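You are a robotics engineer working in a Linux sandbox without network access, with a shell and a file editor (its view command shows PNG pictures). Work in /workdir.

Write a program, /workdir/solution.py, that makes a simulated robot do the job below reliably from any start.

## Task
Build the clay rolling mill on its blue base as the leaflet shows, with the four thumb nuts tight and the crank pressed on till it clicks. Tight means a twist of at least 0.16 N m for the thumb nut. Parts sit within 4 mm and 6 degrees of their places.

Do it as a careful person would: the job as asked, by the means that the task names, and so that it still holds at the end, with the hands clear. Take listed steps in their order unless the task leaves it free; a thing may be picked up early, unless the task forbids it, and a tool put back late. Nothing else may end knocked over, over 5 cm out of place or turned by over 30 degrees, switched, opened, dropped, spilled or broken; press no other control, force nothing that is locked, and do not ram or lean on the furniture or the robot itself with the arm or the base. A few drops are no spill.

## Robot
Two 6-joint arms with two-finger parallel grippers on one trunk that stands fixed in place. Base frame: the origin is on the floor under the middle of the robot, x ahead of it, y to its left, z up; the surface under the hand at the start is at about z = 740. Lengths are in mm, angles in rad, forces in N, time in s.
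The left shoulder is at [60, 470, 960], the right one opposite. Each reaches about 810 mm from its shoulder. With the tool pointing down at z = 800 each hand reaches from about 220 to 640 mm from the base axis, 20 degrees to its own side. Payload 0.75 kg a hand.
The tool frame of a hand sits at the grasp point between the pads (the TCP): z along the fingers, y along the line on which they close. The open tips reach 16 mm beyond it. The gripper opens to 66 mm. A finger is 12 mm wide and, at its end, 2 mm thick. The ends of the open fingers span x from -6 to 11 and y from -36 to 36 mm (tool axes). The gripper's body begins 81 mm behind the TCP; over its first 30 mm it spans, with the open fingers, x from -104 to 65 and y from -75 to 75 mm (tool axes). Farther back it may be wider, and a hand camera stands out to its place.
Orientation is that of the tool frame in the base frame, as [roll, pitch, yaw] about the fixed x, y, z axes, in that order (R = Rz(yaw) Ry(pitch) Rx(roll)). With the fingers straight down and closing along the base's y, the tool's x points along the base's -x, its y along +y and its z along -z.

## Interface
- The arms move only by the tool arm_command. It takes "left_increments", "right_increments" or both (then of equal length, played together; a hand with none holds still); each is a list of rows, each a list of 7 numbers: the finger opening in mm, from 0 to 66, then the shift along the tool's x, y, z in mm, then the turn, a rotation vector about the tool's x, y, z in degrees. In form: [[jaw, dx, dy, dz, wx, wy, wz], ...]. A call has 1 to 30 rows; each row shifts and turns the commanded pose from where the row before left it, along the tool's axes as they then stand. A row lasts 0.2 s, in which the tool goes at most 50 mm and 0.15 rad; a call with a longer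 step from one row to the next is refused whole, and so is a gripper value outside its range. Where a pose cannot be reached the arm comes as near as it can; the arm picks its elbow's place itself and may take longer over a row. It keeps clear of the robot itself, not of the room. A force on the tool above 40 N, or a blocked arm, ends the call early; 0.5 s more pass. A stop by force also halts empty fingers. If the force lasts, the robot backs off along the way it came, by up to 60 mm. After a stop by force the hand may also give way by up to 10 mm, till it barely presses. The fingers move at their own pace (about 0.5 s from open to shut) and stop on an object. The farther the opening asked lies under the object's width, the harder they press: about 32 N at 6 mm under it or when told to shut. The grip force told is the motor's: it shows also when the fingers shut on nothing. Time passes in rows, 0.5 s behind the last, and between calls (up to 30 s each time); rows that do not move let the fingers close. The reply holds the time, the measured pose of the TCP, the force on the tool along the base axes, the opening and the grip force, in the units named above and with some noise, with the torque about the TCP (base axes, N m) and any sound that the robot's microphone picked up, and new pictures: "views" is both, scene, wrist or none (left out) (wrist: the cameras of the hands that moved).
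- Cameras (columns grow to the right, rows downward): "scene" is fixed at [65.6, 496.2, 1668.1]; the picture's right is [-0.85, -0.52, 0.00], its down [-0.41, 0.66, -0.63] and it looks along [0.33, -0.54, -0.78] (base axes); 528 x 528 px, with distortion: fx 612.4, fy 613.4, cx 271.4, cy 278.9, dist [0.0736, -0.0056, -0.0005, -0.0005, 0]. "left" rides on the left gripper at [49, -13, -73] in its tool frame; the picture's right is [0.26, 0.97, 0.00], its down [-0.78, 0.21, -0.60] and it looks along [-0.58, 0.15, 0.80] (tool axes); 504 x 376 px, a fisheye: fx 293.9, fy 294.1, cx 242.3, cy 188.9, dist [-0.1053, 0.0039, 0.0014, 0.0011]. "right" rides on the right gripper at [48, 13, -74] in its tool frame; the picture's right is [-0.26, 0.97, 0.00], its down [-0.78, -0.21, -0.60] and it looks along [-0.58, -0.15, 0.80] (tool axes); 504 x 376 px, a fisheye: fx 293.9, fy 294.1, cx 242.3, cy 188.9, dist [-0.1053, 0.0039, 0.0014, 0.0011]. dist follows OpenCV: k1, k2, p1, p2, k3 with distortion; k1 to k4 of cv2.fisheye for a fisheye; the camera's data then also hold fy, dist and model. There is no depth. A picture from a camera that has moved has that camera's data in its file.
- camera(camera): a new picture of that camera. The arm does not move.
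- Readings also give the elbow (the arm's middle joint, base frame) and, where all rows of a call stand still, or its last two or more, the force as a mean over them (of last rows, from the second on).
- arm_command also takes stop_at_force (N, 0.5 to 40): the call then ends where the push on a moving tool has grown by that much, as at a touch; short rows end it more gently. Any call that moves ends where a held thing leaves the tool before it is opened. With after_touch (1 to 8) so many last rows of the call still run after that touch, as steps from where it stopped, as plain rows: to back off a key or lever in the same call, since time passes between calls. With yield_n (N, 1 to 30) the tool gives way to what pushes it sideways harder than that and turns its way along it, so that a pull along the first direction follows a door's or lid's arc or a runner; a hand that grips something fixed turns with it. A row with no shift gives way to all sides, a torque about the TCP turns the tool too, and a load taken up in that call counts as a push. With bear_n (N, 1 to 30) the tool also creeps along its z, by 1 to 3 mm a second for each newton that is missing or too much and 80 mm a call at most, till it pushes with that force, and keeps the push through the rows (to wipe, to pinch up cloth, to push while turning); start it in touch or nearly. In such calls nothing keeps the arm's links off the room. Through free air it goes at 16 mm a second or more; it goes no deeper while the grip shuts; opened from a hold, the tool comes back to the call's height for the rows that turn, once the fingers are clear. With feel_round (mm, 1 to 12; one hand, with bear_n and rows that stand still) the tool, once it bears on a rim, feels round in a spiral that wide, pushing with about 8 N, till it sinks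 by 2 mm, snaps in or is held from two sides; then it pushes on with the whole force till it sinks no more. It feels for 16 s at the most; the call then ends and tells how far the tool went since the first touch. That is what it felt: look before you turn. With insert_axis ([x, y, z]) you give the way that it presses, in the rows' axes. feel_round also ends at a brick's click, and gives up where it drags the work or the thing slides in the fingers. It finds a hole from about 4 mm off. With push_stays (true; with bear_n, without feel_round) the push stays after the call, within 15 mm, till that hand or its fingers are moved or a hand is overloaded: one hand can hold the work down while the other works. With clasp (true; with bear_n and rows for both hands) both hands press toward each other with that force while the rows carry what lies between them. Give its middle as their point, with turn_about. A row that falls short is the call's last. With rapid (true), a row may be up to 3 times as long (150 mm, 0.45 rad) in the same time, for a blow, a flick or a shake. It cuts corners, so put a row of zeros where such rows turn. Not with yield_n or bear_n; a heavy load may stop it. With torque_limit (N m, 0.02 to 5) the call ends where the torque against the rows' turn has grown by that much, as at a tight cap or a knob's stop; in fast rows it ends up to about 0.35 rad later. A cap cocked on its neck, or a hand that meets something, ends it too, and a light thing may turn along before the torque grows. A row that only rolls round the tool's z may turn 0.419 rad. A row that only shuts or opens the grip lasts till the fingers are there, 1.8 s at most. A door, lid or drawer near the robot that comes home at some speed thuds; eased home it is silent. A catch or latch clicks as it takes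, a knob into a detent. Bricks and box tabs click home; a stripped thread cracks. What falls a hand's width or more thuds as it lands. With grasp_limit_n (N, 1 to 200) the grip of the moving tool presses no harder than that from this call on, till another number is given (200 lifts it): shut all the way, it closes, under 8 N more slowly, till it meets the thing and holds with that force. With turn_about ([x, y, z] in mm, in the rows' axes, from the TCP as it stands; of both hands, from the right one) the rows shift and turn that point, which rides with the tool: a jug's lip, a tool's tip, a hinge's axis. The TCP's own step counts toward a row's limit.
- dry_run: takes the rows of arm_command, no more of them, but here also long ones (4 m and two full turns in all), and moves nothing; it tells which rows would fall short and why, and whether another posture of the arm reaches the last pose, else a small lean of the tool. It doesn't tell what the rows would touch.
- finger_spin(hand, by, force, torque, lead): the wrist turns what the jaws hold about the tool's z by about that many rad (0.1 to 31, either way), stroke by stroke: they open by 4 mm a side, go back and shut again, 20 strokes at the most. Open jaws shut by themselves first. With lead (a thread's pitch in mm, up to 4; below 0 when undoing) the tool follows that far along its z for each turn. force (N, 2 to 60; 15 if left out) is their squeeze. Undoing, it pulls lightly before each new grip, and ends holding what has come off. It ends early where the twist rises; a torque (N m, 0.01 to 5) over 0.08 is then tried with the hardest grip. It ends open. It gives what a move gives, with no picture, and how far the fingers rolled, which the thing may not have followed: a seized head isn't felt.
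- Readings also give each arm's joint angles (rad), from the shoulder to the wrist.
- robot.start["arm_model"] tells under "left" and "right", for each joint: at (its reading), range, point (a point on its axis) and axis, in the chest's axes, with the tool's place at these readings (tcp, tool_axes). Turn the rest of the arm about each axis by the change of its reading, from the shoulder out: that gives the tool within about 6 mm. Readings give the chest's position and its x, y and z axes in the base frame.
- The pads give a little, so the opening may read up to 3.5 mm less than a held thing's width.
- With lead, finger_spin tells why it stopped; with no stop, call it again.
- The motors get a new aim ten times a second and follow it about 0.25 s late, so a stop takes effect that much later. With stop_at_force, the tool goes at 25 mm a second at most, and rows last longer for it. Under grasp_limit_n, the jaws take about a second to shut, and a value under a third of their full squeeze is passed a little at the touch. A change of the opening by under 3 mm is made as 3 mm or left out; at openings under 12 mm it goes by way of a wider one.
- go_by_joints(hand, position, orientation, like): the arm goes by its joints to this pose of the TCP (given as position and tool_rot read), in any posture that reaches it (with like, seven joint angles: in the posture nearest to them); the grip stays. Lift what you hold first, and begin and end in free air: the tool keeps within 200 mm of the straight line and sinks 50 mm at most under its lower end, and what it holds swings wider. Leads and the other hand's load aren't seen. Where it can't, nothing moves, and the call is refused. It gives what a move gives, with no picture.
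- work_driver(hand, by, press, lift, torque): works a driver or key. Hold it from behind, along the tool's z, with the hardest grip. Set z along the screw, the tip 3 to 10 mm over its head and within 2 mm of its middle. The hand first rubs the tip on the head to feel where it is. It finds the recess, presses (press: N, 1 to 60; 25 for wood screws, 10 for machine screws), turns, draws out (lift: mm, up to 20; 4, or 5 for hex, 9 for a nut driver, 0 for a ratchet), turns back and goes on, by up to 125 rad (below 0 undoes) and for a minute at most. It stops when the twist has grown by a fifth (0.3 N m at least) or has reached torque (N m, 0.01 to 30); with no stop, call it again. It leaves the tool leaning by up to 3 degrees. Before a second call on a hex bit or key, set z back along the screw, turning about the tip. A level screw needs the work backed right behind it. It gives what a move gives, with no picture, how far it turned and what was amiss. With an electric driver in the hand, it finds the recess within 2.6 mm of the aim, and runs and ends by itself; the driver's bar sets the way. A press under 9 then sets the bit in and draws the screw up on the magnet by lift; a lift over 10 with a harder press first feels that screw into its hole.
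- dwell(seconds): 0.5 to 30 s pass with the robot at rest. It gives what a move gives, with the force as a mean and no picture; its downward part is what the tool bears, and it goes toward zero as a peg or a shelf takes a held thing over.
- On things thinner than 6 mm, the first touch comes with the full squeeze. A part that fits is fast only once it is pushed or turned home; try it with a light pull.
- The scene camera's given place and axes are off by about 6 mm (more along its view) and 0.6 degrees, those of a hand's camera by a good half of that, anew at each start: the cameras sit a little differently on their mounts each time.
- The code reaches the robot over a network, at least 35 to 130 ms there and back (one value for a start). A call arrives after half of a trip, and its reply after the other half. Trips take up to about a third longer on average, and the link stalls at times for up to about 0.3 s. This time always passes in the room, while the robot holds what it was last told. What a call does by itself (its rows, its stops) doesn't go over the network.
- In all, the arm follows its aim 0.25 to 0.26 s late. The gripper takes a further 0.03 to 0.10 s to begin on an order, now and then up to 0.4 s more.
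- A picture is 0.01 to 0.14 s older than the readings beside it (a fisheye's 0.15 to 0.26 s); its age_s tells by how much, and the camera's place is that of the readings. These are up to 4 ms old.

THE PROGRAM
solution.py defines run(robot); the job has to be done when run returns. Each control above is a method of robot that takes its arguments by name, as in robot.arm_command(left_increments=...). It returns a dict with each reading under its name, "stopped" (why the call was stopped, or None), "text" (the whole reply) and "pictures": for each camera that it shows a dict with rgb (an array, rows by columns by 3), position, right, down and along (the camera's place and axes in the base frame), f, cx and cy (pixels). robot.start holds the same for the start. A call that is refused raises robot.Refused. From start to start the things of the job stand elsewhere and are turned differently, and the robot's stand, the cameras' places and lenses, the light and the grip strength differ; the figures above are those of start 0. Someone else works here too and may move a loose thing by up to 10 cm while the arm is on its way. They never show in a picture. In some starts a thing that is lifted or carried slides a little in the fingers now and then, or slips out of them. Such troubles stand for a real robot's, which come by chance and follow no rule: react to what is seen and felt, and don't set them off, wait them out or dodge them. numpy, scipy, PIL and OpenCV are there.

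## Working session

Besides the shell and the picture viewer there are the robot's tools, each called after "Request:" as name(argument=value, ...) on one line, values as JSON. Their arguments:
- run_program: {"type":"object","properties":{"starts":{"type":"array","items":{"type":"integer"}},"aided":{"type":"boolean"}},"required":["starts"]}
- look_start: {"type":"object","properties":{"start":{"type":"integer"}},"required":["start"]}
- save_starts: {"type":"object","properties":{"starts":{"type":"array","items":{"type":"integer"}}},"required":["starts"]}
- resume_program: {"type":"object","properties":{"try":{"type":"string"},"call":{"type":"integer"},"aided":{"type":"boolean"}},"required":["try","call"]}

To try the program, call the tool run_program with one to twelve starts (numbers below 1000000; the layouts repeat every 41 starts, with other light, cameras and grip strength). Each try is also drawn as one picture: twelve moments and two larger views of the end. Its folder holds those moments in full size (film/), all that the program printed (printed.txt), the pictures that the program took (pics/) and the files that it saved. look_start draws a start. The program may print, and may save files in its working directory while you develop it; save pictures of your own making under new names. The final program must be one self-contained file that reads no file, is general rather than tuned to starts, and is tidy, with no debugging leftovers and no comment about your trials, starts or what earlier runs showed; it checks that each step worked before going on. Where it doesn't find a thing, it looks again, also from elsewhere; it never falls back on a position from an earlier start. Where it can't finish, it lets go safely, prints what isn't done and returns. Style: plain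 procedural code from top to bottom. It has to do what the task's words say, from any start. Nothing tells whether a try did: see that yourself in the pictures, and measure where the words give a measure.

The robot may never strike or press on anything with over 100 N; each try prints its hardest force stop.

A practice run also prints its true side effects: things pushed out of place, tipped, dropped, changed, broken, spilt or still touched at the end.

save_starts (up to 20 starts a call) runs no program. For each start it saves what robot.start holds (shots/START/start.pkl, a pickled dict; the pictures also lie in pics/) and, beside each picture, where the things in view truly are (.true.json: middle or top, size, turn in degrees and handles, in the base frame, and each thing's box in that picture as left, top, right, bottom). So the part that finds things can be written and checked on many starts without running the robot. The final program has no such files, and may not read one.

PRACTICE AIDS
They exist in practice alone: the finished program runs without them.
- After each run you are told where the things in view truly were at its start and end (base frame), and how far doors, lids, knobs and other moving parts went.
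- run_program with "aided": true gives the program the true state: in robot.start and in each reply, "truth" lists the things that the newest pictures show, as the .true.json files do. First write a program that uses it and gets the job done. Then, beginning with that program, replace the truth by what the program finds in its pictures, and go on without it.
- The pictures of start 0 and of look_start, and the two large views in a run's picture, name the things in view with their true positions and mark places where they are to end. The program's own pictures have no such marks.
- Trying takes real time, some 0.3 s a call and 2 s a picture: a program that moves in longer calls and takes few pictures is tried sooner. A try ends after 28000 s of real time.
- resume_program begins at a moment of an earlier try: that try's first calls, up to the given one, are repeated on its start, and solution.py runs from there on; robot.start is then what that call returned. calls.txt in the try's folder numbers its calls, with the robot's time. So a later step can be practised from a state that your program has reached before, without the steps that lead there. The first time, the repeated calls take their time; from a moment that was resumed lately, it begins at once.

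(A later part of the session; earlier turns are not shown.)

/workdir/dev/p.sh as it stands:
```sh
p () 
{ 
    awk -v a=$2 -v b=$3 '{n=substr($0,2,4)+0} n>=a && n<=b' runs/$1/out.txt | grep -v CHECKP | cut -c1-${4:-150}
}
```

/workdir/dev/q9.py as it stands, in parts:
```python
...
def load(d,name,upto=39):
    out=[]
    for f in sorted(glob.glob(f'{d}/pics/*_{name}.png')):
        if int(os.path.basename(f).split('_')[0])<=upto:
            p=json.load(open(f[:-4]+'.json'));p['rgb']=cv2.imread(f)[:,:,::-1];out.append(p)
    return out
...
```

```bash
cd /workdir && . dev/p.sh; p 036_start10 530 700 330 | head -90; ls runs/036_start10 | grep -v "^[vs]0\|^ck_"
```

```text
[ 530]         grip l 37 gap 37.1 force 0.0
[ 531]         roll True -159.5 tz -0.02
[ 532]         look l gap37.1 dri108:0.9/1.0/s0.8 fee98:1.0/1.0/s1.6 fee143:1.0/1.0/s1.2 spa99:0.4/0.9/s0.8 cap100:0.9/0.9/s1.7 thu105:0.9/0.9/s1.1
[ 532]         settle [ 0.5 -0.3  0.9] [0. 0. 0.] F [-1.   2.4  0.1]
[ 533]         grip l 0 gap 24.5 force 32.9
[ 534]         roll False -50.8 tz -0.31
[ 535]         roll True -50.2 tz 0.22
[ 536]         roll True -47.4 tz 0.32
[ 537]         roll True -45.2 tz 0.45
[ 538]         grip l 37 gap 37.4 force 0.0
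[ 540]       look l gap37.4 dri108:0.7/0.9/s2.5 fee98:0.5/0.9/s1.5 cap100:1.0/1.0/s1.8 cap112:1.0/1.0/s0.8 thu105:0.9/0.9/s1.5
[ 540]   SEATED thumb nut seen True [-0.1 -0.3 -0.1 -0.3 -0.1 30. ]
[ 540] fill_seat seat:thumb nut[-27.   66.2 113. ]
[ 540]   move_part move(thumb nut#104@[591. 159. 740.] c3.1 to [480. 160. 740.])
[ 540]     take thumb nut#104@[591. 159. 740.] way(left c0.9 lean20 at[-0.1  0.  22.6] jaw39)
[ 542]       look l gap37.4 thu104:1.0/1.0/s1.0
[ 544]       look l gap37.4 thu104:1.0/1.0/s1.2
[ 546]       settle [-0.6  1.   0.7] [ 0.2 -0.  -0.1] F [ 20.7 -12.9  -6.7]
[ 547]       settle [ 0.4 -0.2  0.2] [-0.1  0.2  0. ] F [-16.3  10.9   5.3]
[ 548]       grip l 0 gap 24.8 force 33.0
[ 549]       !! arm_command stopped: stopped in row 6 (left hand): the held thing left the tool; the commanded pose is now the  | 
[ 549]       FORGET thumb nut#104@[591. 158. 769.]
[ 549]       TROUBLE the thumb nut slipped out of the fingers
[ 549] fill_seat seat:thumb nut[-27.   66.2 113. ]
[ 549]   move_part move(thumb nut#103@[ 318. -139.  740.] c11.0 to [280. 160. 740.])
[ 549]     take thumb nut#103@[ 318. -139.  740.] way(right c0.6 lean46 at[-5.7  0.  22.4] jaw39)
[ 552]       look r gap39.3 bas97:0.8/0.9/s0.5 thu103:1.0/1.0/s1.0 thu128:1.0/1.0/s1.1 spa160:0.9/0.9/s3.3 cap112:1.0/1.0/s2.6 bea156:1.0/1.0/s2.1
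[ 554]       look r gap39.3 bas97:1.0/1.0/s0.8 thu103:1.0/1.0/s1.8 thu128:1.0/1.0/s1.1 spa160:1.0/1.0/s3.1 bea156:1.0/1.0/s3.0
[ 558]       settle [ 0.2  0.5 -2.2] [ 0.6 -0.3  0.1] F [-3.  -9.7  6.3]
[ 563]       settle [ 0.6 -0.1  0.7] [ 0.2 -0.8  0.1] F [ -3.5 -11.2   5.6]
[ 564]       grip r 0 gap 24.8 force 33.5
[ 566]       look r gap24.8 bas97:1.0/0.9/s0.6 thu128:1.0/1.0/s1.0 spa160:0.9/1.0/s3.9 bea156:1.0/1.0/s1.1 thu103:0.5/1.0/s1.4 HELD  [12.1  0.1 17.8]
[ 566]     set_down right [280. 160. 740.]
[ 568]       look r gap24.7 bas97:0.6/0.8/s1.5 fee143:0.5/0.9/s1.6 spa99:0.9/0.8/s2.8 cap100:1.0/1.0/s1.9 bea101:1.0/0.9/s2.7 thu103:0.5/1.0/s0.6 HELD  [12.4  0.1 17.7]
[ 571]       settle [  1.9  -0.3 -50.6] [ 0.5  0.5 -0.6] F [-0.1  1.1  3.9]
[ 574]       feed [276.4 157.9 761.2] miss [  -0.3   -1.3 -136.6] [-0.7  3.1  0.8] F [ 3.7 29.8 -5.6]
[ 575]         !! arm_command stopped: None | heard: thud
[ 575]       grip r 35 gap 34.7 force 0.0
[ 577]       look r gap34.7 
[ 577] fill_seat seat:thumb nut[-27.   66.2 113. ]
[ 577]   take thumb nut#103@[281. 161. 740.] way(left c0.4 lean0 at[ 0.   0.  20.5] jaw39)
[ 580]     look l gap38.9 bas97:0.8/0.9/s1.2
[ 582]     look l gap38.9 bas97:0.8/0.9/s1.6
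[ 586]     settle [  -0.8   -2.  -180.2] [-0.4  0.2 -0.8] F [-1.4  1.5  3.2]
[ 587]     !! arm_command stopped: stopped in row 6 (left hand): the force on the tool passed its limit at 40 N (the readings | stops so far: 1, the hardest at 40 N
[ 590]       !! arm_command stopped: stopped in row 1 (left hand): the force on the tool passed its limit at 40 N (the readings | stops so far: 2, the hardest at 40 N
[ 590]     settle [  6.3 -10.7 -28. ] [-17.4 -10.8  -0.7] F [-2.1  2.5  2.7]
[ 591]     TROUBLE the fingers do not get round the thumb nut
[ 591] fill_seat seat:thumb nut[-27.   66.2 113. ]
[ 591]   take thumb nut#103@[284. 162. 740.] way(left c0.5 lean0 at[ 0.   0.  20.5] jaw39)
[ 595]     look l gap38.9 thu103:0.8/0.9/s1.5
[ 597]     look l gap38.9 bas97:0.7/0.8/s0.9 thu103:0.8/1.0/s1.1
[ 601]     settle [17.5 27.5 -1.1] [-0.6 -4.2 -9.9] F [ 3.2 -3.6  4.8]
[ 603]       !! arm_command stopped: stopped in row 5 (left hand): the force on the tool passed its limit at 40 N (the readings | stops so far: 3, the hardest at 40 N
[ 603]     settle [-19.4  11.2  -6.8] [  3.3  -2.3 -80.8] F [ 2.7 -2.3  0.6]
[ 604]     TROUBLE the fingers do not get round the thumb nut
[ 604] fill_seat seat:thumb nut[-27.   66.2 113. ]
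[ 604]   take thumb nut#103@[284. 162. 740.] way(left c0.5 lean0 at[ 0.   0.  20.5] jaw39)
[ 608]     look l gap38.9 thu103:0.9/0.9/s3.8 fee143:0.6/0.6/s5.1
[ 610]     look l gap38.9 thu103:0.9/1.0/s2.7
[ 612]     settle [ 0.4 -0.8  0.9] [-0.8  0.2  0.4] F [ 0.  -0.3 -9.1]
[ 615]     settle [-0.4 -0.  -0.4] [-0.   0.1  0. ] F [ -1.3   0.2 -10.4]
[ 616]     grip l 0 gap 24.5 force 32.9
[ 618]     look l gap24.5 thu103:0.9/1.0/s0.9 HELD  [-0.   0.1 21.2]
[ 618]     fit_part left seat:thumb nut[-27.   66.2 113. ]
[ 622]       look l gap24.5 fee143:0.8/0.6/s3.3 thu103:0.9/1.0/s0.5 HELD  [-0.1  0.2 21.3]
[ 623]       !! arm_command stopped: stopped in row 6 (left hand): the force on the tool passed its limit at 48 N (the readings | stops so far: 4, the hardest at 48 N
[ 628]       settle [ 10.  -57.1  89.5] [10.4  9.2 57.4] F [  1.6  -1.6 -10.3]
[ 629]       look l gap24.1 bea101:0.8/0.7/s1.6 HELD UNSEEN [-0.1  0.2 21.3]
[ 629]       refit thumb nut [-0.8 -1.5  4.3 -0.3  0.2  0. ] 1.00
[ 637]       settle [ 113.  -453.7 -254. ] [-59.6   0.4 -13.7] F [-5.4  6.9 -6.7]
[ 646]       feed [310.6  87.4 879.3] miss [  56.7 -225.1 -107.4] [-30.2  -0.9  -8.1] F [-4.5  7.4 -0.6]
[ 653]       settle [  23.2 -202.4 -111.2] [-29.8  -0.6 -10.2] F [11.5 19.8 13.2]
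[ 654]       look l gap24.1 thu103:0.9/1.0/s2.5 HELD  [-1.7  0.2 17.6]
[ 662]       settle [ 119.3 -289.2 -208.7] [-41.5 -11.8  -3.9] F [  7.9 -10.6   2.1]
[ 669]       feed [310.3  88.  879.9] miss [  79.6 -193.6 -139.9] [-27.6  -7.4  -3.9] F [-5.3 10.2 -0.4]
[ 676]       settle [  80.4 -200.3 -131.9] [-27.3  -7.3  -4.1] F [-3.8  8.4  0.4]
[ 677]       look l gap24.1 bas97:0.9/1.0/s4.0 thu103:0.9/1.0/s1.7 HELD  [-1.6  0.2 17.8]
[ 685]         !! arm_command stopped: stopped in row 3 (left hand): the force on the tool passed its limit at 40 N (the readings | left hand out of reach, approached as far as the arm can: row 2 (row 2: the arm would meet the other arm; short by 10.0 mm and 0.017 rad) / stops so far: 5, the hardest at 48 N
[ 685]       settle [ 148.  -198.6 -188.1] [-29.9 -11.1 -14.7] F [ 3.5 -4.6  3.9]
[ 686]         !! arm_command stopped: stopped in row 14 (left hand): the force on the tool passed its limit at 40 N (the reading | left hand out of reach, approached as far as the arm can: row 14 (row 14: the arm would meet the other arm; short by 3.0 mm and 0.0 rad) / stops so far: 6, the hardest at 48 N
[ 688]       feed [310.2  89.7 880.1] miss [  84.8 -131.5 -187.7] [-19.2  -5.6 -16.6] F [-10.1  21.   -9.9]
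[ 695]       settle [  37.9 -104.5  -30.9] [ 1.5 16.7 -4.6] F [-4.5  8.4 -3.5]
[ 696]         FORGET feed board#356@[469. 275. 740.]
[ 696]       look l gap24.1 bas97:0.8/0.7/s3.4 thu103:0.9/0.9/s1.1 HELD  [-1.7  0.1 17.8]
calls.txt
film
film.png
out.txt
pics
printed.txt
solution.py
trace.pkl
```

```bash
cd /workdir && python3 - <<'E'
import pickle,numpy as np
np.set_printoptions(suppress=True,linewidth=200,precision=2)
for run,calls in (('036_start10',(549,)),('036_start18',(703,)),('036_start20',(161,532))):
    tr=pickle.load(open(f'runs/{run}/trace.pkl','rb'))
    for c,n,kw,r in tr:
        if any(k-4<=c<=k for k in calls):
            h='left' if 'left_increments' in r['rows'] else 'right'
            print(run,c,kw,r['rows'],r['clock'],r[h+'_position'],r[h+'_finger_gap'],r[h+'_finger_force'],r['stopped'])
    print()
tr=pickle.load(open(f'runs/036_start10/trace.pkl','rb'))
for c,n,kw,r in tr:
    if any('out of reach' in k for k in r) or 'leant' in r['text']: print(c,[ (k,v) for k,v in r.items() if 'out of reach' in k or 'lean' in k], r['left_joint angles'],r['right_joint angles'],r['left_position'],r['right_position'])
E
```

```text
036_start10 545 {} {'left_increments': 1} 857.6 [579.9, 157.0, 782.1] 37.4 0.0 None
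036_start10 546 {} {'left_increments': 1} 858.4 [579.6, 156.9, 783.7] 37.4 0.1 None
036_start10 547 {} {'left_increments': 5} 860.1 [586.3, 154.2, 760.9] 37.4 0.1 None
036_start10 548 {} {'left_increments': 1} 861.1 [586.8, 153.3, 760.9] 24.8 33.0 None
036_start10 549 {} {'left_increments': 6} 863.3 [586.8, 153.3, 789.7] 0.0 23.1 stopped in row 6 (left hand): the held thing left the tool; the commanded pose is now the measured one

036_start18 699 {} {'right_increments': 5} 1061.9 [467.1, -75.0, 760.5] 39.4 0.0 None
036_start18 700 {} {'right_increments': 1} 1062.9 [467.0, -75.1, 760.0] 24.9 33.6 None
036_start18 701 {} {'right_increments': 6} 1064.7 [466.5, -75.1, 788.5] 24.9 32.8 None
036_start18 702 {'views': 'wrist'} {'right_increments': 1} 1065.5 [466.7, -75.0, 789.0] 24.9 32.8 None
036_start18 703 {} {'right_increments': 12} 1068.9 [407.1, -45.3, 910.5] 0.0 24.5 stopped in row 10 (right hand): the held thing left the tool; the commanded pose is now the measured one

036_start20 157 {} {'left_increments': 1} 282.1 [447.9, 269.2, 770.0] 46.4 0.1 None
036_start20 158 {} {'left_increments': 1} 283.6 [448.0, 270.0, 769.3] 31.3 33.3 None
036_start20 159 {} {'left_increments': 6} 285.4 [446.7, 270.9, 798.5] 31.3 32.7 None
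036_start20 160 {'views': 'wrist'} {'left_increments': 1} 286.2 [446.9, 270.8, 798.8] 31.3 32.8 None
036_start20 161 {} {'left_increments': 20} 289.0 [446.7, 271.6, 885.0] 0.0 24.6 stopped in row 5 (left hand): the held thing left the tool; the commanded pose is now the measured one
036_start20 528 {} {'left_increments': 1} 844.4 [479.0, 164.4, 757.3] 38.9 0.1 None
036_start20 529 {} {'left_increments': 1} 845.3 [479.4, 164.4, 757.7] 38.9 0.0 None
036_start20 530 {} {'left_increments': 1} 846.1 [478.4, 164.6, 758.1] 38.9 0.0 None
036_start20 531 {} {'left_increments': 1} 847.1 [478.1, 164.2, 758.4] 24.6 33.2 None
036_start20 532 {} {'left_increments': 6} 849.6 [479.0, 162.5, 790.7] 0.0 25.3 stopped in row 6 (left hand): the held thing left the tool; the commanded pose is now the measured one

551 [('right hand out of reach, approached as far as the arm can', "row 16 (row 16: the arm would meet the robot's body; short by 14.0 mm and 0.0 rad)")] [0.436, -0.609, 0.0, 2.306, -0.063, 1.414, 0.454] [1.403, 0.499, 0.0, 1.95, -1.012, 1.059, 2.304] [229.3, 404.3, 1003.0] [268.7, -120.8, 830.1]
567 [('right hand out of reach, approached as far as the arm can', "row 22 (row 22: the arm would meet the robot's body; short by 4.0 mm and 0.0 rad)")] [0.438, -0.614, 0.0, 2.309, -0.063, 1.415, 0.454] [1.424, 1.019, 0.0, 0.922, -0.895, 0.838, 1.344] [228.0, 405.2, 1002.7] [271.0, 163.5, 823.7]
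569 [('right hand out of reach, approached as far as the arm can', "row 1 (row 1: the arm would meet the robot's body; short by 36.0 mm and 0.035 rad)")] [0.438, -0.614, 0.0, 2.309, -0.063, 1.415, 0.454] [1.424, 1.019, 0.0, 0.923, -0.897, 0.838, 1.346] [228.0, 405.2, 1002.8] [271.0, 163.4, 822.8]
570 [('right hand out of reach, approached as far as the arm can', "row 1 (row 1: the arm would meet the robot's body; short by 38.0 mm and 0.035 rad)")] [0.438, -0.614, 0.0, 2.309, -0.063, 1.415, 0.454] [1.424, 1.019, 0.0, 0.923, -0.897, 0.838, 1.346] [228.0, 405.2, 1002.8] [270.9, 163.3, 822.5]
571 [('right hand out of reach, approached as far as the arm can', "row 1 (row 1: the arm would meet the robot's body; short by 38.0 mm and 0.035 rad)")] [0.438, -0.614, 0.0, 2.309, -0.063, 1.415, 0.454] [1.424, 1.019, 0.0, 0.923, -0.897, 0.836, 1.346] [227.9, 405.2, 1002.8] [270.7, 163.5, 822.4]
578 [('right hand out of reach, approached as far as the arm can', 'row 2 (row 2: the arm is stretched; short by 30.0 mm and 0.017 rad)')] [0.438, -0.616, 0.0, 2.309, -0.063, 1.415, 0.454] [1.541, 0.848, 0.0, 0.274, -0.833, 1.375, 0.892] [227.8, 405.3, 1003.0] [223.1, 152.4, 1142.2]
579 [('left hand out of reach, approached as far as the arm can', 'row 10 (row 10: the arm would meet the other arm; short by 25.0 mm and 0.0 rad)')] [0.977, 0.105, 0.0, 1.693, -0.065, 1.342, 0.724] [1.543, 0.853, 0.0, 0.262, -0.831, 1.379, 0.888] [284.5, 159.1, 985.4] [222.8, 152.4, 1142.3]
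581 [('left hand out of reach, approached as far as the arm can', 'row 17 (row 17: the arm would meet the other arm; short by 9.0 mm and 0.0 rad)')] [0.963, 0.124, 0.0, 1.742, -0.061, 1.279, 0.714] [1.543, 0.855, 0.0, 0.258, -0.831, 1.381, 0.888] [288.0, 162.9, 963.9] [222.3, 152.8, 1142.7]
583 [('left hand out of reach, approached as far as the arm can', 'row 1 (row 1: the arm would meet the other arm; short by 37.0 mm and 0.07 rad)')] [0.962, 0.126, 0.0, 1.744, -0.059, 1.279, 0.712] [1.543, 0.855, 0.0, 0.257, -0.831, 1.381, 0.888] [288.2, 163.1, 962.7] [222.1, 152.8, 1142.8]
584 [('left hand out of reach, approached as far as the arm can', 'row 1 (row 1: the arm would meet the other arm; short by 39.0 mm and 0.07 rad)')] [0.962, 0.126, 0.0, 1.744, -0.059, 1.279, 0.712] [1.543, 0.855, 0.0, 0.255, -0.831, 1.381, 0.888] [288.2, 163.2, 962.5] [222.1, 152.9, 1142.8]
585 [('left hand out of reach, approached as far as the arm can', 'row 1 (row 1: the arm would meet the other arm; short by 36.0 mm and 0.07 rad)')] [0.962, 0.126, 0.0, 1.744, -0.059, 1.279, 0.712] [1.543, 0.857, 0.0, 0.255, -0.831, 1.381, 0.888] [288.2, 163.2, 962.5] [222.0, 152.9, 1142.8]
586 [('left hand out of reach, approached as far as the arm can', 'row 1 (row 1: the arm would meet the other arm; short by 37.0 mm and 0.07 rad)')] [0.962, 0.126, 0.0, 1.744, -0.059, 1.279, 0.712] [1.543, 0.857, 0.0, 0.255, -0.831, 1.381, 0.888] [288.2, 163.3, 962.3] [222.0, 152.9, 1142.8]
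592 [('right hand out of reach, approached as far as the arm can', 'row 1 (row 1: the arm is stretched; short by 45.0 mm and 0.087 rad)')] [0.955, 0.358, 0.0, 1.962, -0.04, 0.829, 0.675] [1.562, 0.81, 0.0, 0.243, -0.866, 1.36, 0.876] [284.0, 164.0, 816.5] [213.9, 146.9, 1183.2]
593 [('right hand out of reach, approached as far as the arm can', 'row 5 (row 5: the arm would meet the other arm; short by 19.0 mm and 0.0 rad)')] [0.955, 0.356, 0.0, 1.963, -0.04, 0.829, 0.675] [1.408, 0.897, 0.0, 0.361, -0.733, 1.134, 0.902] [284.0, 164.1, 816.6] [288.8, 180.6, 1091.1]
594 [('left hand out of reach, approached as far as the arm can', 'row 1 (row 1: the arm would meet the other arm; short by 6.0 mm and 0.035 rad)')] [0.955, 0.356, 0.0, 1.963, -0.04, 0.829, 0.675] [1.408, 0.899, 0.0, 0.356, -0.731, 1.134, 0.901] [283.9, 164.2, 816.7] [288.9, 180.7, 1091.6]
599 [('left hand out of reach, approached as far as the arm can', 'row 3 (row 3: the arm would meet the other arm; short by 5.0 mm and 0.122 rad)')] [0.967, 0.475, 0.0, 1.873, -0.047, 0.827, -0.274] [1.408, 0.902, 0.0, 0.349, -0.731, 1.136, 0.901] [291.7, 146.5, 789.8] [289.8, 180.8, 1091.9]
605 [('right hand out of reach, approached as far as the arm can', 'row 1 (row 1: the arm would meet the other arm; short by 37.0 mm and 0.07 rad)')] [0.981, 0.356, 0.0, 1.957, -0.07, 0.855, -0.885] [1.415, 0.934, 0.0, 0.271, -0.731, 1.157, 0.88] [277.7, 162.9, 818.4] [286.5, 183.2, 1100.0]
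606 [('right hand out of reach, approached as far as the arm can', 'row 1 (row 1: the arm would meet the other arm; short by 32.0 mm and 0.07 rad)'), ('the left forearm leant on something, up to 5 N', '')] [0.981, 0.356, 0.0, 1.957, -0.07, 0.857, -0.885] [1.415, 0.911, 0.0, 0.342, -0.747, 1.126, 0.918] [277.8, 163.1, 818.4] [286.4, 184.4, 1091.5]
607 [('left hand out of reach, approached as far as the arm can', 'row 1 (row 1: the arm would meet the other arm; short by 11.0 mm and 0.052 rad)'), ('the left forearm leant on something, up to 4 N', '')] [0.981, 0.354, 0.0, 1.958, -0.07, 0.857, -0.885] [1.415, 0.909, 0.0, 0.346, -0.749, 1.124, 0.918] [277.7, 163.2, 818.5] [286.5, 184.3, 1091.4]
619 [('right hand out of reach, approached as far as the arm can', 'row 1 (row 1: the arm is stretched; short by 34.0 mm and 0.07 rad)')] [0.972, 0.421, 0.0, 1.974, -0.058, 0.761, -0.867] [1.433, 0.951, 0.0, 0.248, -0.745, 1.157, 0.874] [279.6, 161.8, 790.1] [276.8, 188.6, 1098.0]
620 [('right hand out of reach, approached as far as the arm can', 'row 2 (row 2: the arm would meet the other arm; short by 25.0 mm and 0.052 rad)'), ('the left forearm leant on something, up to 8 N', '')] [0.972, 0.419, 0.0, 1.974, -0.059, 0.761, -0.867] [1.405, 0.71, 0.0, 0.81, -0.777, 0.948, 1.084] [279.8, 161.9, 790.2] [281.1, 165.0, 1054.3]
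621 [('left hand out of reach, approached as far as the arm can', 'row 1 (row 1: the arm would meet the other arm; short by 9.0 mm and 0.0 rad)')] [0.972, 0.419, 0.0, 1.974, -0.059, 0.761, -0.867] [1.405, 0.709, 0.0, 0.812, -0.775, 0.946, 1.084] [279.7, 161.7, 790.3] [281.1, 164.8, 1054.2]
624 [('left hand out of reach, approached as far as the arm can', 'row 3 (row 3: the arm would meet the other arm; short by 6.0 mm and 0.035 rad)')] [0.918, 0.374, 0.0, 2.04, 0.072, 0.552, -1.23] [1.405, 0.709, 0.0, 0.813, -0.77, 0.946, 1.084] [296.9, 147.6, 797.1] [280.5, 164.8, 1053.4]
625 [('left hand out of reach, approached as far as the arm can', 'row 1 (row 1: the arm would meet the other arm; short by 21.0 mm and 0.122 rad)')] [0.918, 0.374, 0.0, 2.037, 0.072, 0.553, -1.229] [1.405, 0.709, 0.0, 0.813, -0.77, 0.946, 1.084] [297.1, 147.1, 797.6] [280.5, 164.8, 1053.6]
626 [('left hand out of reach, approached as far as the arm can', 'row 1 (row 1: the arm would meet the other arm; short by 20.0 mm and 0.122 rad)')] [0.918, 0.374, 0.0, 2.037, 0.072, 0.555, -1.229] [1.405, 0.709, 0.0, 0.812, -0.77, 0.946, 1.084] [297.3, 146.8, 798.0] [280.6, 164.8, 1053.7]
627 [('left hand out of reach, approached as far as the arm can', 'row 1 (row 1: the arm would meet the other arm; short by 21.0 mm and 0.122 rad)')] [0.918, 0.374, 0.0, 2.037, 0.073, 0.555, -1.229] [1.405, 0.709, 0.0, 0.812, -0.77, 0.946, 1.084] [297.3, 146.5, 798.4] [280.4, 164.9, 1054.1]
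628 [('left hand out of reach, approached as far as the arm can', 'row 1 (row 1: the arm would meet the other arm; short by 21.0 mm and 0.122 rad)')] [0.918, 0.372, 0.0, 2.035, 0.073, 0.555, -1.229] [1.405, 0.709, 0.0, 0.812, -0.77, 0.946, 1.084] [297.4, 146.3, 798.7] [280.4, 164.9, 1054.2]
630 [('left hand out of reach, approached as far as the arm can', 'row 1 (row 1: the arm would meet the other arm; short by 20.0 mm and 0.122 rad)')] [0.918, 0.372, 0.0, 2.033, 0.073, 0.555, -1.229] [1.405, 0.709, 0.0, 0.81, -0.77, 0.948, 1.084] [297.8, 145.8, 799.4] [280.5, 164.9, 1054.5]
634 [('left hand out of reach, approached as far as the arm can', 'row 7 (row 7: joint 5 at its end (1 is at the shoulder); short by 31.0 mm and 0.122 rad)')] [0.66, -0.524, 0.0, 2.189, -0.916, 2.189, -0.365] [1.405, 0.709, 0.0, 0.808, -0.77, 0.948, 1.084] [199.1, 525.6, 1133.2] [280.6, 165.1, 1054.6]
635 [('left hand out of reach, approached as far as the arm can', 'row 1 (row 1: joint 5 at its end (1 is at the shoulder); short by 34.0 mm and 0.14 rad)')] [0.656, -0.524, 0.0, 2.183, -0.922, 2.189, -0.372] [1.405, 0.709, 0.0, 0.808, -0.77, 0.948, 1.084] [199.7, 526.1, 1135.2] [280.6, 165.1, 1054.6]
636 [('left hand out of reach, approached as far as the arm can', 'row 1 (row 1: joint 5 at its end (1 is at the shoulder); short by 40.0 mm and 0.122 rad)')] [0.648, -0.517, 0.0, 2.169, -0.927, 2.189, -0.382] [1.405, 0.709, 0.0, 0.808, -0.77, 0.948, 1.084] [201.7, 526.1, 1137.9] [280.6, 165.1, 1054.6]
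637 [('left hand out of reach, approached as far as the arm can', 'row 1 (row 1: joint 5 at its end (1 is at the shoulder); short by 42.0 mm and 0.105 rad)')] [0.651, -0.501, 0.0, 2.161, -0.915, 2.19, -0.363] [1.405, 0.709, 0.0, 0.808, -0.77, 0.948, 1.084] [203.9, 522.4, 1136.7] [280.6, 165.1, 1054.6]
638 [('left hand out of reach, approached as far as the arm can', 'row 1 (row 1: joint 5 at its end (1 is at the shoulder); short by 32.0 mm and 0.14 rad)')] [0.651, -0.501, 0.0, 2.159, -0.915, 2.19, -0.363] [1.405, 0.709, 0.0, 0.808, -0.77, 0.948, 1.084] [203.9, 522.3, 1136.8] [280.6, 165.1, 1054.6]
641 [('left hand out of reach, approached as far as the arm can', 'row 29 (row 29: the arm would meet the other arm; short by 3.0 mm and 0.0 rad)')] [0.923, -0.002, 0.0, 1.944, -0.325, 1.7, 0.066] [1.405, 0.71, 0.0, 0.808, -0.768, 0.948, 1.082] [259.0, 311.6, 985.6] [280.7, 165.2, 1054.5]
642 [('left hand out of reach, approached as far as the arm can', 'row 1 (row 1: the arm would meet the other arm; short by 3.0 mm and 0.0 rad)')] [0.923, -0.002, 0.0, 1.943, -0.325, 1.7, 0.066] [1.405, 0.71, 0.0, 0.808, -0.768, 0.948, 1.082] [259.1, 311.4, 985.7] [280.7, 165.2, 1054.5]
643 [('left hand out of reach, approached as far as the arm can', 'row 5 (row 5: the arm would meet the other arm; short by 4.0 mm and 0.0 rad)')] [0.923, -0.002, 0.0, 1.943, -0.325, 1.7, 0.066] [1.405, 0.71, 0.0, 0.808, -0.768, 0.948, 1.082] [259.3, 311.1, 985.7] [280.7, 165.2, 1054.5]
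644 [('left hand out of reach, approached as far as the arm can', 'row 1 (row 1: the arm would meet the other arm; short by 3.0 mm and 0.0 rad)')] [0.923, -0.002, 0.0, 1.941, -0.325, 1.7, 0.066] [1.405, 0.71, 0.0, 0.808, -0.768, 0.948, 1.082] [259.7, 311.0, 986.0] [280.7, 165.2, 1054.4]
645 [('left hand out of reach, approached as far as the arm can', 'row 1 (row 1: the arm would meet the other arm; short by 46.0 mm and 0.087 rad)')] [0.923, -0.002, 0.0, 1.941, -0.325, 1.7, 0.066] [1.405, 0.71, 0.0, 0.808, -0.768, 0.948, 1.082] [259.7, 310.8, 986.0] [280.7, 165.2, 1054.4]
646 [('left hand out of reach, approached as far as the arm can', 'row 1 (row 1: the arm would meet the other arm; short by 41.0 mm and 0.07 rad)')] [0.923, 0.0, 0.0, 1.941, -0.325, 1.7, 0.066] [1.405, 0.71, 0.0, 0.808, -0.768, 0.948, 1.082] [259.8, 310.7, 986.0] [280.7, 165.2, 1054.4]
647 [('left hand out of reach, approached as far as the arm can', 'row 3 (row 3: joint 5 at its end (1 is at the shoulder); short by 15.0 mm and 0.035 rad)')] [0.89, -0.005, 0.0, 1.693, -0.485, 2.182, -0.003] [1.405, 0.71, 0.0, 0.808, -0.768, 0.948, 1.082] [260.9, 343.1, 1095.0] [280.7, 165.2, 1054.4]
649 [('left hand out of reach, approached as far as the arm can', 'row 1 (row 1: the arm would meet the other arm; short by 10.0 mm and 0.017 rad)')] [0.895, 0.124, 0.0, 1.731, -0.328, 1.766, 0.052] [1.407, 0.71, 0.0, 0.817, -0.757, 0.965, 1.058] [293.9, 279.2, 999.1] [278.7, 162.2, 1046.7]
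650 [('left hand out of reach, approached as far as the arm can', 'row 1 (row 1: the arm would meet the other arm; short by 45.0 mm and 0.07 rad)')] [0.895, 0.126, 0.0, 1.733, -0.328, 1.765, 0.054] [1.408, 0.712, 0.0, 0.819, -0.757, 0.965, 1.058] [293.6, 279.1, 997.8] [278.5, 162.0, 1045.8]
651 [('left hand out of reach, approached as far as the arm can', 'row 1 (row 1: the arm would meet the other arm; short by 45.0 mm and 0.07 rad)')] [0.897, 0.126, 0.0, 1.735, -0.328, 1.763, 0.056] [1.408, 0.712, 0.0, 0.82, -0.757, 0.965, 1.058] [293.5, 279.1, 997.4] [278.4, 161.9, 1045.3]
652 [('left hand out of reach, approached as far as the arm can', 'row 1 (row 1: the arm would meet the other arm; short by 40.0 mm and 0.052 rad)')] [0.897, 0.126, 0.0, 1.735, -0.328, 1.763, 0.058] [1.408, 0.712, 0.0, 0.82, -0.757, 0.965, 1.058] [293.1, 279.3, 997.2] [278.1, 161.8, 1044.9]
< truncated lines 68-166 >
... is at the shoulder); short by 39.0 mm and 0.087 rad)')] [-2.213, 0.956, 0.0, 0.073, 0.51, -1.82, 2.723] [1.351, 0.709, 0.0, 0.824, -0.773, 0.974, 1.073] [-259.4, 740.1, 1358.0] [316.2, 145.9, 1046.0]
781 [('left hand out of reach, approached as far as the arm can', 'row 2 (row 2: joint 3, 5 at its end (1 is at the shoulder); short by 11.0 mm and 0.017 rad)')] [-2.213, 0.958, 0.0, 0.061, 0.508, -1.829, 2.719] [1.351, 0.709, 0.0, 0.824, -0.773, 0.974, 1.073] [-256.8, 737.2, 1357.7] [316.2, 146.0, 1046.1]
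782 [('left hand out of reach, approached as far as the arm can', 'row 2 (row 2: joint 3, 5 at its end (1 is at the shoulder); short by 9.0 mm and 0.017 rad)')] [-2.217, 0.962, 0.0, 0.03, 0.504, -1.822, 2.714] [1.351, 0.709, 0.0, 0.824, -0.773, 0.974, 1.073] [-253.1, 731.0, 1361.8] [316.2, 145.9, 1046.1]
783 [('left hand out of reach, approached as far as the arm can', 'row 5 (row 5: joint 5 at its end (1 is at the shoulder); short by 18.0 mm and 0.14 rad)')] [-2.265, 0.951, 0.0, 0.106, 0.063, -1.826, 2.943] [1.351, 0.709, 0.0, 0.824, -0.773, 0.974, 1.073] [-206.4, 771.3, 1376.0] [316.2, 145.9, 1046.1]
784 [('left hand out of reach, approached as far as the arm can', 'row 1 (row 1: joint 5 at its end (1 is at the shoulder); short by 5.0 mm and 0.017 rad)')] [-2.265, 0.948, 0.0, 0.086, 0.061, -1.826, 2.946] [1.351, 0.709, 0.0, 0.824, -0.773, 0.974, 1.073] [-200.8, 765.3, 1380.5] [316.2, 145.9, 1046.1]
785 [('left hand out of reach, approached as far as the arm can', 'row 1 (row 1: joint 5 at its end (1 is at the shoulder); short by 6.0 mm and 0.017 rad)')] [-2.265, 0.946, 0.0, 0.082, 0.061, -1.822, 2.946] [1.351, 0.709, 0.0, 0.824, -0.773, 0.974, 1.073] [-200.1, 764.2, 1382.5] [316.2, 146.0, 1046.1]
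786 [('right hand out of reach, approached as far as the arm can', 'row 2 (row 2: the arm is stretched; short by 26.0 mm and 0.052 rad)')] [-2.265, 0.932, 0.0, 0.127, 0.059, -1.827, 2.951] [1.431, 0.998, 0.0, 0.257, -0.799, 1.133, 0.915] [-204.5, 769.9, 1381.1] [284.8, 194.5, 1073.0]
787 [('right hand out of reach, approached as far as the arm can', 'row 2 (row 2: the arm is stretched; short by 22.0 mm and 0.035 rad)')] [-2.265, 0.932, 0.0, 0.129, 0.059, -1.827, 2.951] [1.398, 1.021, 0.0, 0.283, -0.742, 1.084, 0.909] [-204.4, 769.8, 1381.4] [298.0, 200.0, 1044.6]
788 [('left hand out of reach, approached as far as the arm can', 'row 1 (row 1: joint 3, 5 at its end (1 is at the shoulder); short by 44.0 mm and 0.105 rad)')] [-2.265, 0.934, 0.0, 0.056, 0.059, -1.812, 2.951] [1.398, 1.033, 0.0, 0.258, -0.737, 1.094, 0.901] [-192.8, 755.3, 1391.3] [298.2, 200.0, 1044.5]
789 [('left hand out of reach, approached as far as the arm can', 'row 2 (row 2: joint 3, 5 at its end (1 is at the shoulder); short by 18.0 mm and 0.122 rad)')] [-2.19, 0.965, 0.0, 0.037, 0.138, -1.826, 2.943] [1.398, 1.044, 0.0, 0.237, -0.733, 1.101, 0.894] [-186.7, 770.2, 1378.0] [298.4, 200.1, 1044.7]
790 [('left hand out of reach, approached as far as the arm can', 'row 1 (row 1: joint 3, 5 at its end (1 is at the shoulder); short by 25.0 mm and 0.087 rad)')] [-2.189, 0.963, 0.0, 0.049, 0.141, -1.831, 2.941] [1.398, 1.044, 0.0, 0.234, -0.733, 1.103, 0.892] [-188.5, 772.4, 1376.0] [298.4, 200.1, 1044.8]
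791 [('left hand out of reach, approached as far as the arm can', 'row 1 (row 1: joint 3, 5 at its end (1 is at the shoulder); short by 22.0 mm and 0.0 rad)')] [-2.189, 0.965, 0.0, 0.035, 0.141, -1.824, 2.941] [1.398, 1.049, 0.0, 0.227, -0.731, 1.105, 0.888] [-186.9, 770.3, 1378.1] [298.5, 200.2, 1044.7]
793 [('left hand out of reach, approached as far as the arm can', 'row 1 (row 1: joint 3, 5 at its end (1 is at the shoulder); short by 42.0 mm and 0.07 rad)')] [-2.189, 0.97, 0.0, 0.052, 0.147, -1.827, 2.936] [1.398, 1.051, 0.0, 0.227, -0.731, 1.107, 0.888] [-191.4, 775.0, 1373.4] [298.8, 200.1, 1042.9]
794 [('left hand out of reach, approached as far as the arm can', 'row 2 (row 2: joint 3, 5 at its end (1 is at the shoulder); short by 36.0 mm and 0.07 rad)')] [-2.096, 1.045, 0.0, 0.037, 0.164, -1.826, 2.93] [1.396, 1.054, 0.0, 0.236, -0.731, 1.103, 0.894] [-178.3, 817.8, 1344.8] [298.8, 200.7, 1037.1]
795 [('left hand out of reach, approached as far as the arm can', 'row 1 (row 1: joint 3, 5 at its end (1 is at the shoulder); short by 7.0 mm and 0.14 rad)')] [-2.096, 1.047, 0.0, 0.033, 0.164, -1.824, 2.93] [1.396, 1.054, 0.0, 0.236, -0.731, 1.103, 0.894] [-178.1, 817.4, 1344.8] [298.8, 200.7, 1036.9]
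796 [('left hand out of reach, approached as far as the arm can', 'row 1 (row 1: joint 3, 5 at its end (1 is at the shoulder); short by 34.0 mm and 0.14 rad)')] [-2.096, 1.047, 0.0, 0.033, 0.164, -1.824, 2.93] [1.396, 1.054, 0.0, 0.237, -0.731, 1.103, 0.894] [-178.1, 817.4, 1344.8] [298.9, 200.7, 1036.6]
797 [('left hand out of reach, approached as far as the arm can', 'row 1 (row 1: joint 3, 5 at its end (1 is at the shoulder); short by 6.0 mm and 0.017 rad)')] [-2.096, 1.047, 0.0, 0.031, 0.164, -1.824, 2.93] [1.396, 1.054, 0.0, 0.237, -0.731, 1.103, 0.894] [-178.0, 817.4, 1344.8] [298.8, 200.7, 1036.4]
798 [('left hand out of reach, approached as far as the arm can', 'row 1 (row 1: joint 3, 5 at its end (1 is at the shoulder); short by 8.0 mm and 0.035 rad)')] [-2.096, 1.047, 0.0, 0.031, 0.161, -1.822, 2.93] [1.396, 1.054, 0.0, 0.237, -0.731, 1.103, 0.894] [-177.4, 817.6, 1345.4] [298.9, 200.7, 1036.1]
799 [('left hand out of reach, approached as far as the arm can', 'row 2 (row 2: joint 3, 5, 6 at its end (1 is at the shoulder); short by 2.0 mm and 0.157 rad)')] [-2.094, 1.049, 0.0, 0.03, 0.157, -1.822, 3.053] [1.396, 1.056, 0.0, 0.239, -0.731, 1.101, 0.894] [-176.2, 818.8, 1344.7] [298.8, 200.8, 1035.5]
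800 [('left hand out of reach, approached as far as the arm can', 'row 1 (row 1: joint 3, 5, 6 at its end (1 is at the shoulder); short by 5.0 mm and 0.017 rad)')] [-2.094, 1.052, 0.0, 0.047, 0.157, -1.827, 3.056] [1.396, 1.056, 0.0, 0.239, -0.733, 1.101, 0.894] [-178.9, 823.9, 1340.3] [298.9, 200.8, 1035.1]
801 [('left hand out of reach, approached as far as the arm can', 'row 2 (row 2: joint 3, 5, 6 at its end (1 is at the shoulder); short by 7.0 mm and 0.017 rad)')] [-2.094, 1.049, 0.0, 0.031, 0.154, -1.824, 3.06] [1.396, 1.056, 0.0, 0.241, -0.733, 1.101, 0.895] [-175.5, 819.1, 1344.8] [298.9, 200.7, 1034.5]
802 [('left hand out of reach, approached as far as the arm can', 'row 16 (row 16: joint 3, 5 at its end (1 is at the shoulder); short by 3.0 mm and 0.087 rad)')] [-2.098, 1.049, 0.0, 0.056, 0.145, -1.826, 0.895] [1.396, 1.054, 0.0, 0.243, -0.733, 1.101, 0.895] [-179.1, 825.3, 1340.7] [299.2, 200.8, 1033.7]
803 [('left hand out of reach, approached as far as the arm can', 'row 1 (row 1: joint 3, 5 at its end (1 is at the shoulder); short by 5.0 mm and 0.017 rad)')] [-2.098, 1.051, 0.0, 0.065, 0.145, -1.824, 0.895] [1.396, 1.054, 0.0, 0.244, -0.733, 1.1, 0.895] [-180.3, 827.7, 1339.5] [299.2, 200.8, 1033.6]
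804 [('left hand out of reach, approached as far as the arm can', 'row 1 (row 1: joint 3, 5 at its end (1 is at the shoulder); short by 11.0 mm and 0.122 rad)')] [-2.098, 1.045, 0.0, 0.054, 0.136, -1.824, 0.883] [1.396, 1.054, 0.0, 0.244, -0.733, 1.1, 0.895] [-176.3, 824.2, 1343.2] [299.3, 200.8, 1033.5]
805 [('left hand out of reach, approached as far as the arm can', 'row 1 (row 1: joint 3, 5 at its end (1 is at the shoulder); short by 5.0 mm and 0.017 rad)')] [-2.1, 1.047, 0.0, 0.052, 0.134, -1.822, 0.881] [1.396, 1.054, 0.0, 0.244, -0.733, 1.1, 0.895] [-177.3, 824.4, 1342.7] [299.3, 200.8, 1033.4]
806 [('left hand out of reach, approached as far as the arm can', 'row 1 (row 1: joint 3, 5 at its end (1 is at the shoulder); short by 5.0 mm and 0.017 rad)')] [-2.1, 1.047, 0.0, 0.054, 0.134, -1.822, 0.881] [1.396, 1.054, 0.0, 0.244, -0.733, 1.1, 0.895] [-177.5, 825.2, 1342.5] [299.3, 200.8, 1033.3]
807 [('left hand out of reach, approached as far as the arm can', 'row 1 (row 1: joint 3, 5 at its end (1 is at the shoulder); short by 41.0 mm and 0.105 rad)')] [-2.1, 1.047, 0.0, 0.056, 0.133, -1.826, 0.874] [1.396, 1.054, 0.0, 0.246, -0.733, 1.1, 0.895] [-177.4, 824.5, 1342.1] [299.3, 200.8, 1033.3]
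808 [('left hand out of reach, approached as far as the arm can', 'row 1 (row 1: joint 3, 5 at its end (1 is at the shoulder); short by 33.0 mm and 0.122 rad)')] [-2.098, 1.044, 0.0, 0.061, 0.134, -1.827, 0.86] [1.396, 1.054, 0.0, 0.246, -0.733, 1.1, 0.895] [-176.2, 825.3, 1342.0] [299.4, 200.8, 1033.2]
810 [('left hand out of reach, approached as far as the arm can', 'row 1 (row 1: joint 3, 5 at its end (1 is at the shoulder); short by 23.0 mm and 0.035 rad)')] [-2.117, 1.058, 0.0, 0.063, 0.138, -1.827, 0.85] [1.396, 1.054, 0.0, 0.246, -0.733, 1.1, 0.895] [-187.0, 825.7, 1335.6] [299.4, 200.8, 1033.3]
812 [('right hand out of reach, approached as far as the arm can', 'row 1 (row 1: the arm is stretched; short by 43.0 mm and 0.087 rad)')] [-2.117, 1.065, 0.0, 0.052, 0.138, -1.827, 0.848] [1.398, 1.054, 0.0, 0.223, -0.74, 1.101, 0.892] [-186.9, 825.0, 1334.4] [299.1, 200.9, 1043.6]
814 [('left hand out of reach, approached as far as the arm can', 'row 1 (row 1: joint 3, 5 at its end (1 is at the shoulder); short by 17.0 mm and 0.0 rad)')] [-2.121, 1.065, 0.0, 0.044, 0.138, -1.82, 0.846] [1.288, 0.817, 0.0, 1.012, -0.628, 0.696, 1.107] [-187.9, 822.7, 1336.6] [319.1, 154.0, 905.9]
815 [('left hand out of reach, approached as far as the arm can', 'row 1 (row 1: joint 3, 5 at its end (1 is at the shoulder); short by 31.0 mm and 0.0 rad)')] [-2.122, 1.063, 0.0, 0.031, 0.138, -1.812, 0.846] [1.288, 0.819, 0.0, 1.011, -0.628, 0.696, 1.107] [-187.0, 819.8, 1340.3] [319.3, 154.1, 906.0]
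817 [('right hand out of reach, approached as far as the arm can', 'row 2 (row 2: joint 2 at its end (1 is at the shoulder); short by 5.0 mm and 0.0 rad)')] [-2.124, 1.066, 0.0, 0.037, 0.141, -1.815, 0.846] [1.377, 1.173, 0.0, 0.305, -0.606, 0.913, 0.929] [-188.7, 821.0, 1337.3] [288.6, 230.9, 930.5]
819 [('left hand out of reach, approached as far as the arm can', 'row 1 (row 1: joint 3, 5 at its end (1 is at the shoulder); short by 27.0 mm and 0.122 rad)')] [-2.126, 1.065, 0.0, 0.035, 0.14, -1.806, 0.848] [1.333, 0.99, 0.0, 0.981, -0.667, 0.585, 1.203] [-189.4, 821.0, 1339.5] [285.9, 174.8, 814.0]
820 [('left hand out of reach, approached as far as the arm can', 'row 1 (row 1: joint 3, 5 at its end (1 is at the shoulder); short by 11.0 mm and 0.122 rad)')] [-2.126, 1.073, 0.0, 0.082, 0.14, -1.822, 0.852] [1.333, 0.99, 0.0, 0.981, -0.667, 0.583, 1.203] [-196.7, 833.0, 1326.9] [285.9, 174.7, 814.1]
822 [('right hand out of reach, approached as far as the arm can', 'row 2 (row 2: joint 2 at its end (1 is at the shoulder); short by 22.0 mm and 0.035 rad)')] [-2.126, 1.073, 0.0, 0.089, 0.14, -1.822, 0.853] [1.393, 1.225, 0.0, 0.456, -0.599, 0.745, 1.04] [-197.2, 834.4, 1326.1] [265.0, 239.0, 845.7]
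823 [('right hand out of reach, approached as far as the arm can', "row 6 (row 6: the arm would meet the robot's body; short by 8.0 mm and 0.017 rad)")] [-2.126, 1.072, 0.0, 0.126, 0.14, -1.822, 0.857] [1.332, 0.878, 0.0, 1.332, -0.853, 0.332, 1.468] [-202.3, 843.1, 1320.8] [258.9, 136.0, 780.5]
824 [('left hand out of reach, approached as far as the arm can', 'row 1 (row 1: joint 3, 5 at its end (1 is at the shoulder); short by 23.0 mm and 0.122 rad)')] [-2.126, 1.087, 0.0, 0.052, 0.133, -1.792, 0.852] [1.332, 0.878, 0.0, 1.33, -0.852, 0.332, 1.468] [-196.1, 834.6, 1329.4] [258.1, 137.0, 780.9]
825 [('left hand out of reach, approached as far as the arm can', 'row 1 (row 1: joint 5 at its end (1 is at the shoulder); short by 7.0 mm and 0.105 rad)')] [-2.126, 1.094, 0.0, 0.056, 0.133, -1.808, 0.857] [1.332, 0.878, 0.0, 1.33, -0.852, 0.332, 1.468] [-197.0, 835.8, 1323.3] [258.0, 137.1, 780.9]
828 [('left hand out of reach, approached as far as the arm can', 'row 1 (row 1: joint 3, 5 at its end (1 is at the shoulder); short by 19.0 mm and 0.105 rad)')] [-2.124, 1.114, 0.0, 0.045, 0.122, -1.791, 0.862] [0.398, -0.611, 0.0, 2.334, -0.002, 1.412, 0.374] [-198.4, 842.6, 1319.2] [221.1, -402.5, 994.6]
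829 [('left hand out of reach, approached as far as the arm can', 'row 1 (row 1: joint 5 at its end (1 is at the shoulder); short by 9.0 mm and 0.122 rad)')] [-2.124, 1.117, 0.0, 0.087, 0.122, -1.82, 0.866] [0.398, -0.611, 0.0, 2.334, -0.002, 1.412, 0.374] [-202.5, 849.7, 1307.0] [221.0, -402.6, 994.5]
831 [('left hand out of reach, approached as far as the arm can', 'row 1 (row 1: joint 3, 5 at its end (1 is at the shoulder); short by 22.0 mm and 0.122 rad)')] [-2.126, 1.114, 0.0, 0.054, 0.113, -1.796, 0.869] [0.398, -0.611, 0.0, 2.335, -0.002, 1.412, 0.374] [-198.1, 844.5, 1317.5] [220.6, -402.7, 994.2]
832 [('left hand out of reach, approached as far as the arm can', 'row 1 (row 1: joint 5 at its end (1 is at the shoulder); short by 6.0 mm and 0.105 rad)')] [-2.126, 1.122, 0.0, 0.054, 0.115, -1.81, 0.869] [0.398, -0.611, 0.0, 2.335, -0.002, 1.412, 0.374] [-198.5, 845.3, 1311.5] [220.5, -403.0, 994.2]
834 [('left hand out of reach, approached as far as the arm can', 'row 1 (row 1: joint 3, 5 at its end (1 is at the shoulder); short by 22.0 mm and 0.122 rad)')] [-2.126, 1.121, 0.0, 0.059, 0.11, -1.81, 0.873] [0.398, -0.613, 0.0, 2.337, -0.002, 1.414, 0.374] [-198.2, 846.7, 1311.7] [220.2, -403.1, 994.1]
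835 [('left hand out of reach, approached as far as the arm can', 'row 1 (row 1: joint 3, 5 at its end (1 is at the shoulder); short by 7.0 mm and 0.122 rad)')] [-2.126, 1.124, 0.0, 0.096, 0.108, -1.82, 0.876] [0.398, -0.613, 0.0, 2.337, -0.002, 1.414, 0.374] [-203.2, 854.6, 1302.7] [220.1, -403.1, 994.0]
837 [('left hand out of reach, approached as far as the arm can', 'row 1 (row 1: joint 3, 5 at its end (1 is at the shoulder); short by 22.0 mm and 0.122 rad)')] [-2.126, 1.134, 0.0, 0.035, 0.103, -1.796, 0.878] [0.398, -0.613, 0.0, 2.337, -0.002, 1.414, 0.374] [-197.3, 847.6, 1311.3] [219.8, -403.2, 993.8]
838 [('left hand out of reach, approached as far as the arm can', 'row 1 (row 1: joint 3, 5 at its end (1 is at the shoulder); short by 7.0 mm and 0.105 rad)')] [-2.124, 1.14, 0.0, 0.063, 0.108, -1.824, 0.88] [0.398, -0.613, 0.0, 2.337, -0.002, 1.414, 0.374] [-199.8, 851.8, 1300.8] [219.8, -403.3, 993.8]
840 [('left hand out of reach, approached as far as the arm can', 'row 1 (row 1: joint 3, 5 at its end (1 is at the shoulder); short by 23.0 mm and 0.122 rad)')] [-2.124, 1.14, 0.0, 0.035, 0.099, -1.801, 0.885] [0.398, -0.613, 0.0, 2.339, -0.002, 1.414, 0.374] [-197.0, 849.3, 1307.4] [219.6, -403.3, 993.7]
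841 [('left hand out of reach, approached as far as the arm can', 'row 1 (row 1: joint 3, 5 at its end (1 is at the shoulder); short by 14.0 mm and 0.105 rad)')] [-2.119, 1.152, 0.0, 0.089, 0.108, -1.822, 0.895] [0.398, -0.613, 0.0, 2.339, -0.002, 1.414, 0.374] [-203.8, 862.5, 1291.1] [219.5, -403.4, 993.7]
```

```bash
cd /workdir && cat dev/q11.py | head -40; grep -c "take " runs/03[56]_*/out.txt | tr '\n' ' '; echo; grep "refit" runs/036_*/out.txt | grep -v start10 | cut -c6-140 | head -50
```

```text
import re,glob,sys,numpy as np
for d in sorted(glob.glob('/workdir/runs/'+sys.argv[1])):
    last=None;name=''
    for l in open(d+'/out.txt'):
        if re.search(r'\] +take ',l): last=None;name=l.split('take ')[1][:14]
        m=re.search(r'HELD (UNSEEN)? \[(.*)\]',l)
        if m:
            v=np.array(m.group(2).split(),float)
            if last is not None and np.linalg.norm(v-last)>1.5 or m.group(1): print(d[-8:],l[:6],name,m.group(1) or '',v-last if last is not None else '')
            last=v
runs/035_start10/out.txt:18 runs/035_start11/out.txt:19 runs/035_start12/out.txt:19 runs/035_start5/out.txt:18 runs/035_start6/out.txt:19 runs/035_start7/out.txt:19 runs/035_start8/out.txt:18 runs/035_start9/out.txt:19 runs/036_start10/out.txt:25 runs/036_start13/out.txt:21 runs/036_start14/out.txt:18 runs/036_start15/out.txt:12 runs/036_start16/out.txt:20 runs/036_start17/out.txt:13 runs/036_start18/out.txt:17 runs/036_start19/out.txt:16 runs/036_start20/out.txt:37 runs/036_start21/out.txt:22 runs/036_start22/out.txt:17 runs/036_start23/out.txt:29 
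036_start13/out.txt:[ 173]       refit bearing block [-0.9 -0.3 -1.1 -0.2  2.5 -0.6] 0.72
036_start13/out.txt:[ 442]       refit cap [ 0.1 -0.   0.1  0.3 -0.   0.2] 0.89
036_start13/out.txt:[ 457]       refit cap [-2.3 -1.8  0.2 -3.5 -4.5  0.6] 0.88
036_start13/out.txt:[ 861]       refit crank [ 0.1 -0.2  0.6 -0.5 12.1  0.3] 0.97
036_start14/out.txt:[ 309]       refit spacer [ -0.5  -3.7  12.1 -10.    2.2  -0.6] 0.89
036_start14/out.txt:[ 830]       refit crank [  0.9   0.9   1.8   0.4 140.7  -1.8] 0.91
036_start15/out.txt:[ 166]     refit bearing block [ 0.2  0.4 -1.5  0.5 -1.1 -0.4] 0.90
036_start16/out.txt:[ 357]       refit spacer [-0.1 -1.1  0.3 -1.8  0.5 -0.4] 0.97
036_start16/out.txt:[ 896]       refit crank [  0.7  -0.5   2.5  -0.2 122.4   0.5] 0.93
036_start18/out.txt:[ 468]       refit cap [-1.3  0.  -3.1  0.1  3.3 -0.1] 0.98
036_start19/out.txt:[ 547]       refit cap [ 0.4  0.3 15.6  4.4 -0.4 -0.2] 0.90
036_start19/out.txt:[ 549]       refit cap [-1.   0.7 13.3  1.3 -0.2 -0.3] 0.98
036_start19/out.txt:[ 551]       refit cap [-0.7  0.7 15.2  2.6 -0.1 -0.1] 0.95
036_start20/out.txt:[ 440]       refit cap [ 0.3 -1.5 -0.1 -3.  -0.4  0.2] 0.92
036_start20/out.txt:[ 564]     refit thumb nut [ 1.9 -1.   0.3 -6.4 -9.9 -0. ] 0.84
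036_start20/out.txt:[ 587]     refit thumb nut [ -1.5  -2.6  -1.7 -14.7   8.5   0. ] 0.68
036_start20/out.txt:[ 702]       refit thumb nut [ 0.4  0.2 -0.3 -0.  -0.1  0. ] 1.00
036_start20/out.txt:[ 845]       refit thumb nut [  3.1  -1.9  -6.9  -6.3 -10.7   0. ] 0.79
036_start20/out.txt:[ 847]   refit thumb nut [  6.2  -2.8   2.4  -8.  -14.6   0.1] 0.70
036_start21/out.txt:[ 249]     refit feed board [ 0.2 -8.   0.8  0.1 -0.2 -0.3] 0.95
036_start21/out.txt:[ 560]       refit cap [-2.4  0.   3.6  1.3  7.   0.9] 0.89
036_start21/out.txt:[ 885]       refit thumb nut [ 0.4  0.6  0.3  4.3 -2.5 -0. ] 1.00
036_start21/out.txt:[ 993]       refit crank [  1.4   1.    2.2   0.1 140.8  -1. ] 0.89
036_start22/out.txt:[ 243]       refit feed board [-0.8  0.8 -3.9  1.1  0.7 -0.4] 0.93
036_start22/out.txt:[ 338]       refit spacer [-0.7  2.8 -0.8  4.1  0.8 -0.3] 0.88
036_start22/out.txt:[ 550]       refit thumb nut [-0.7  0.2  0.9  0.2  0.4 -0. ] 1.00
036_start22/out.txt:[ 826]       refit crank [  1.1  -0.5   1.6   0.2 140.2  -1.2] 0.94
036_start23/out.txt:[ 575]       refit drive roller [ 0.6  0.2 -2.7  2.9  0.   0.5] 0.99
036_start23/out.txt:[ 969]       refit thumb nut [  1.7  -0.7   3.5 -10.  -16.8  -0. ] 0.92
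036_start23/out.txt:[1100]       refit crank [  0.9   1.3   0.6   0.1 137.6  -1.2] 0.95
```

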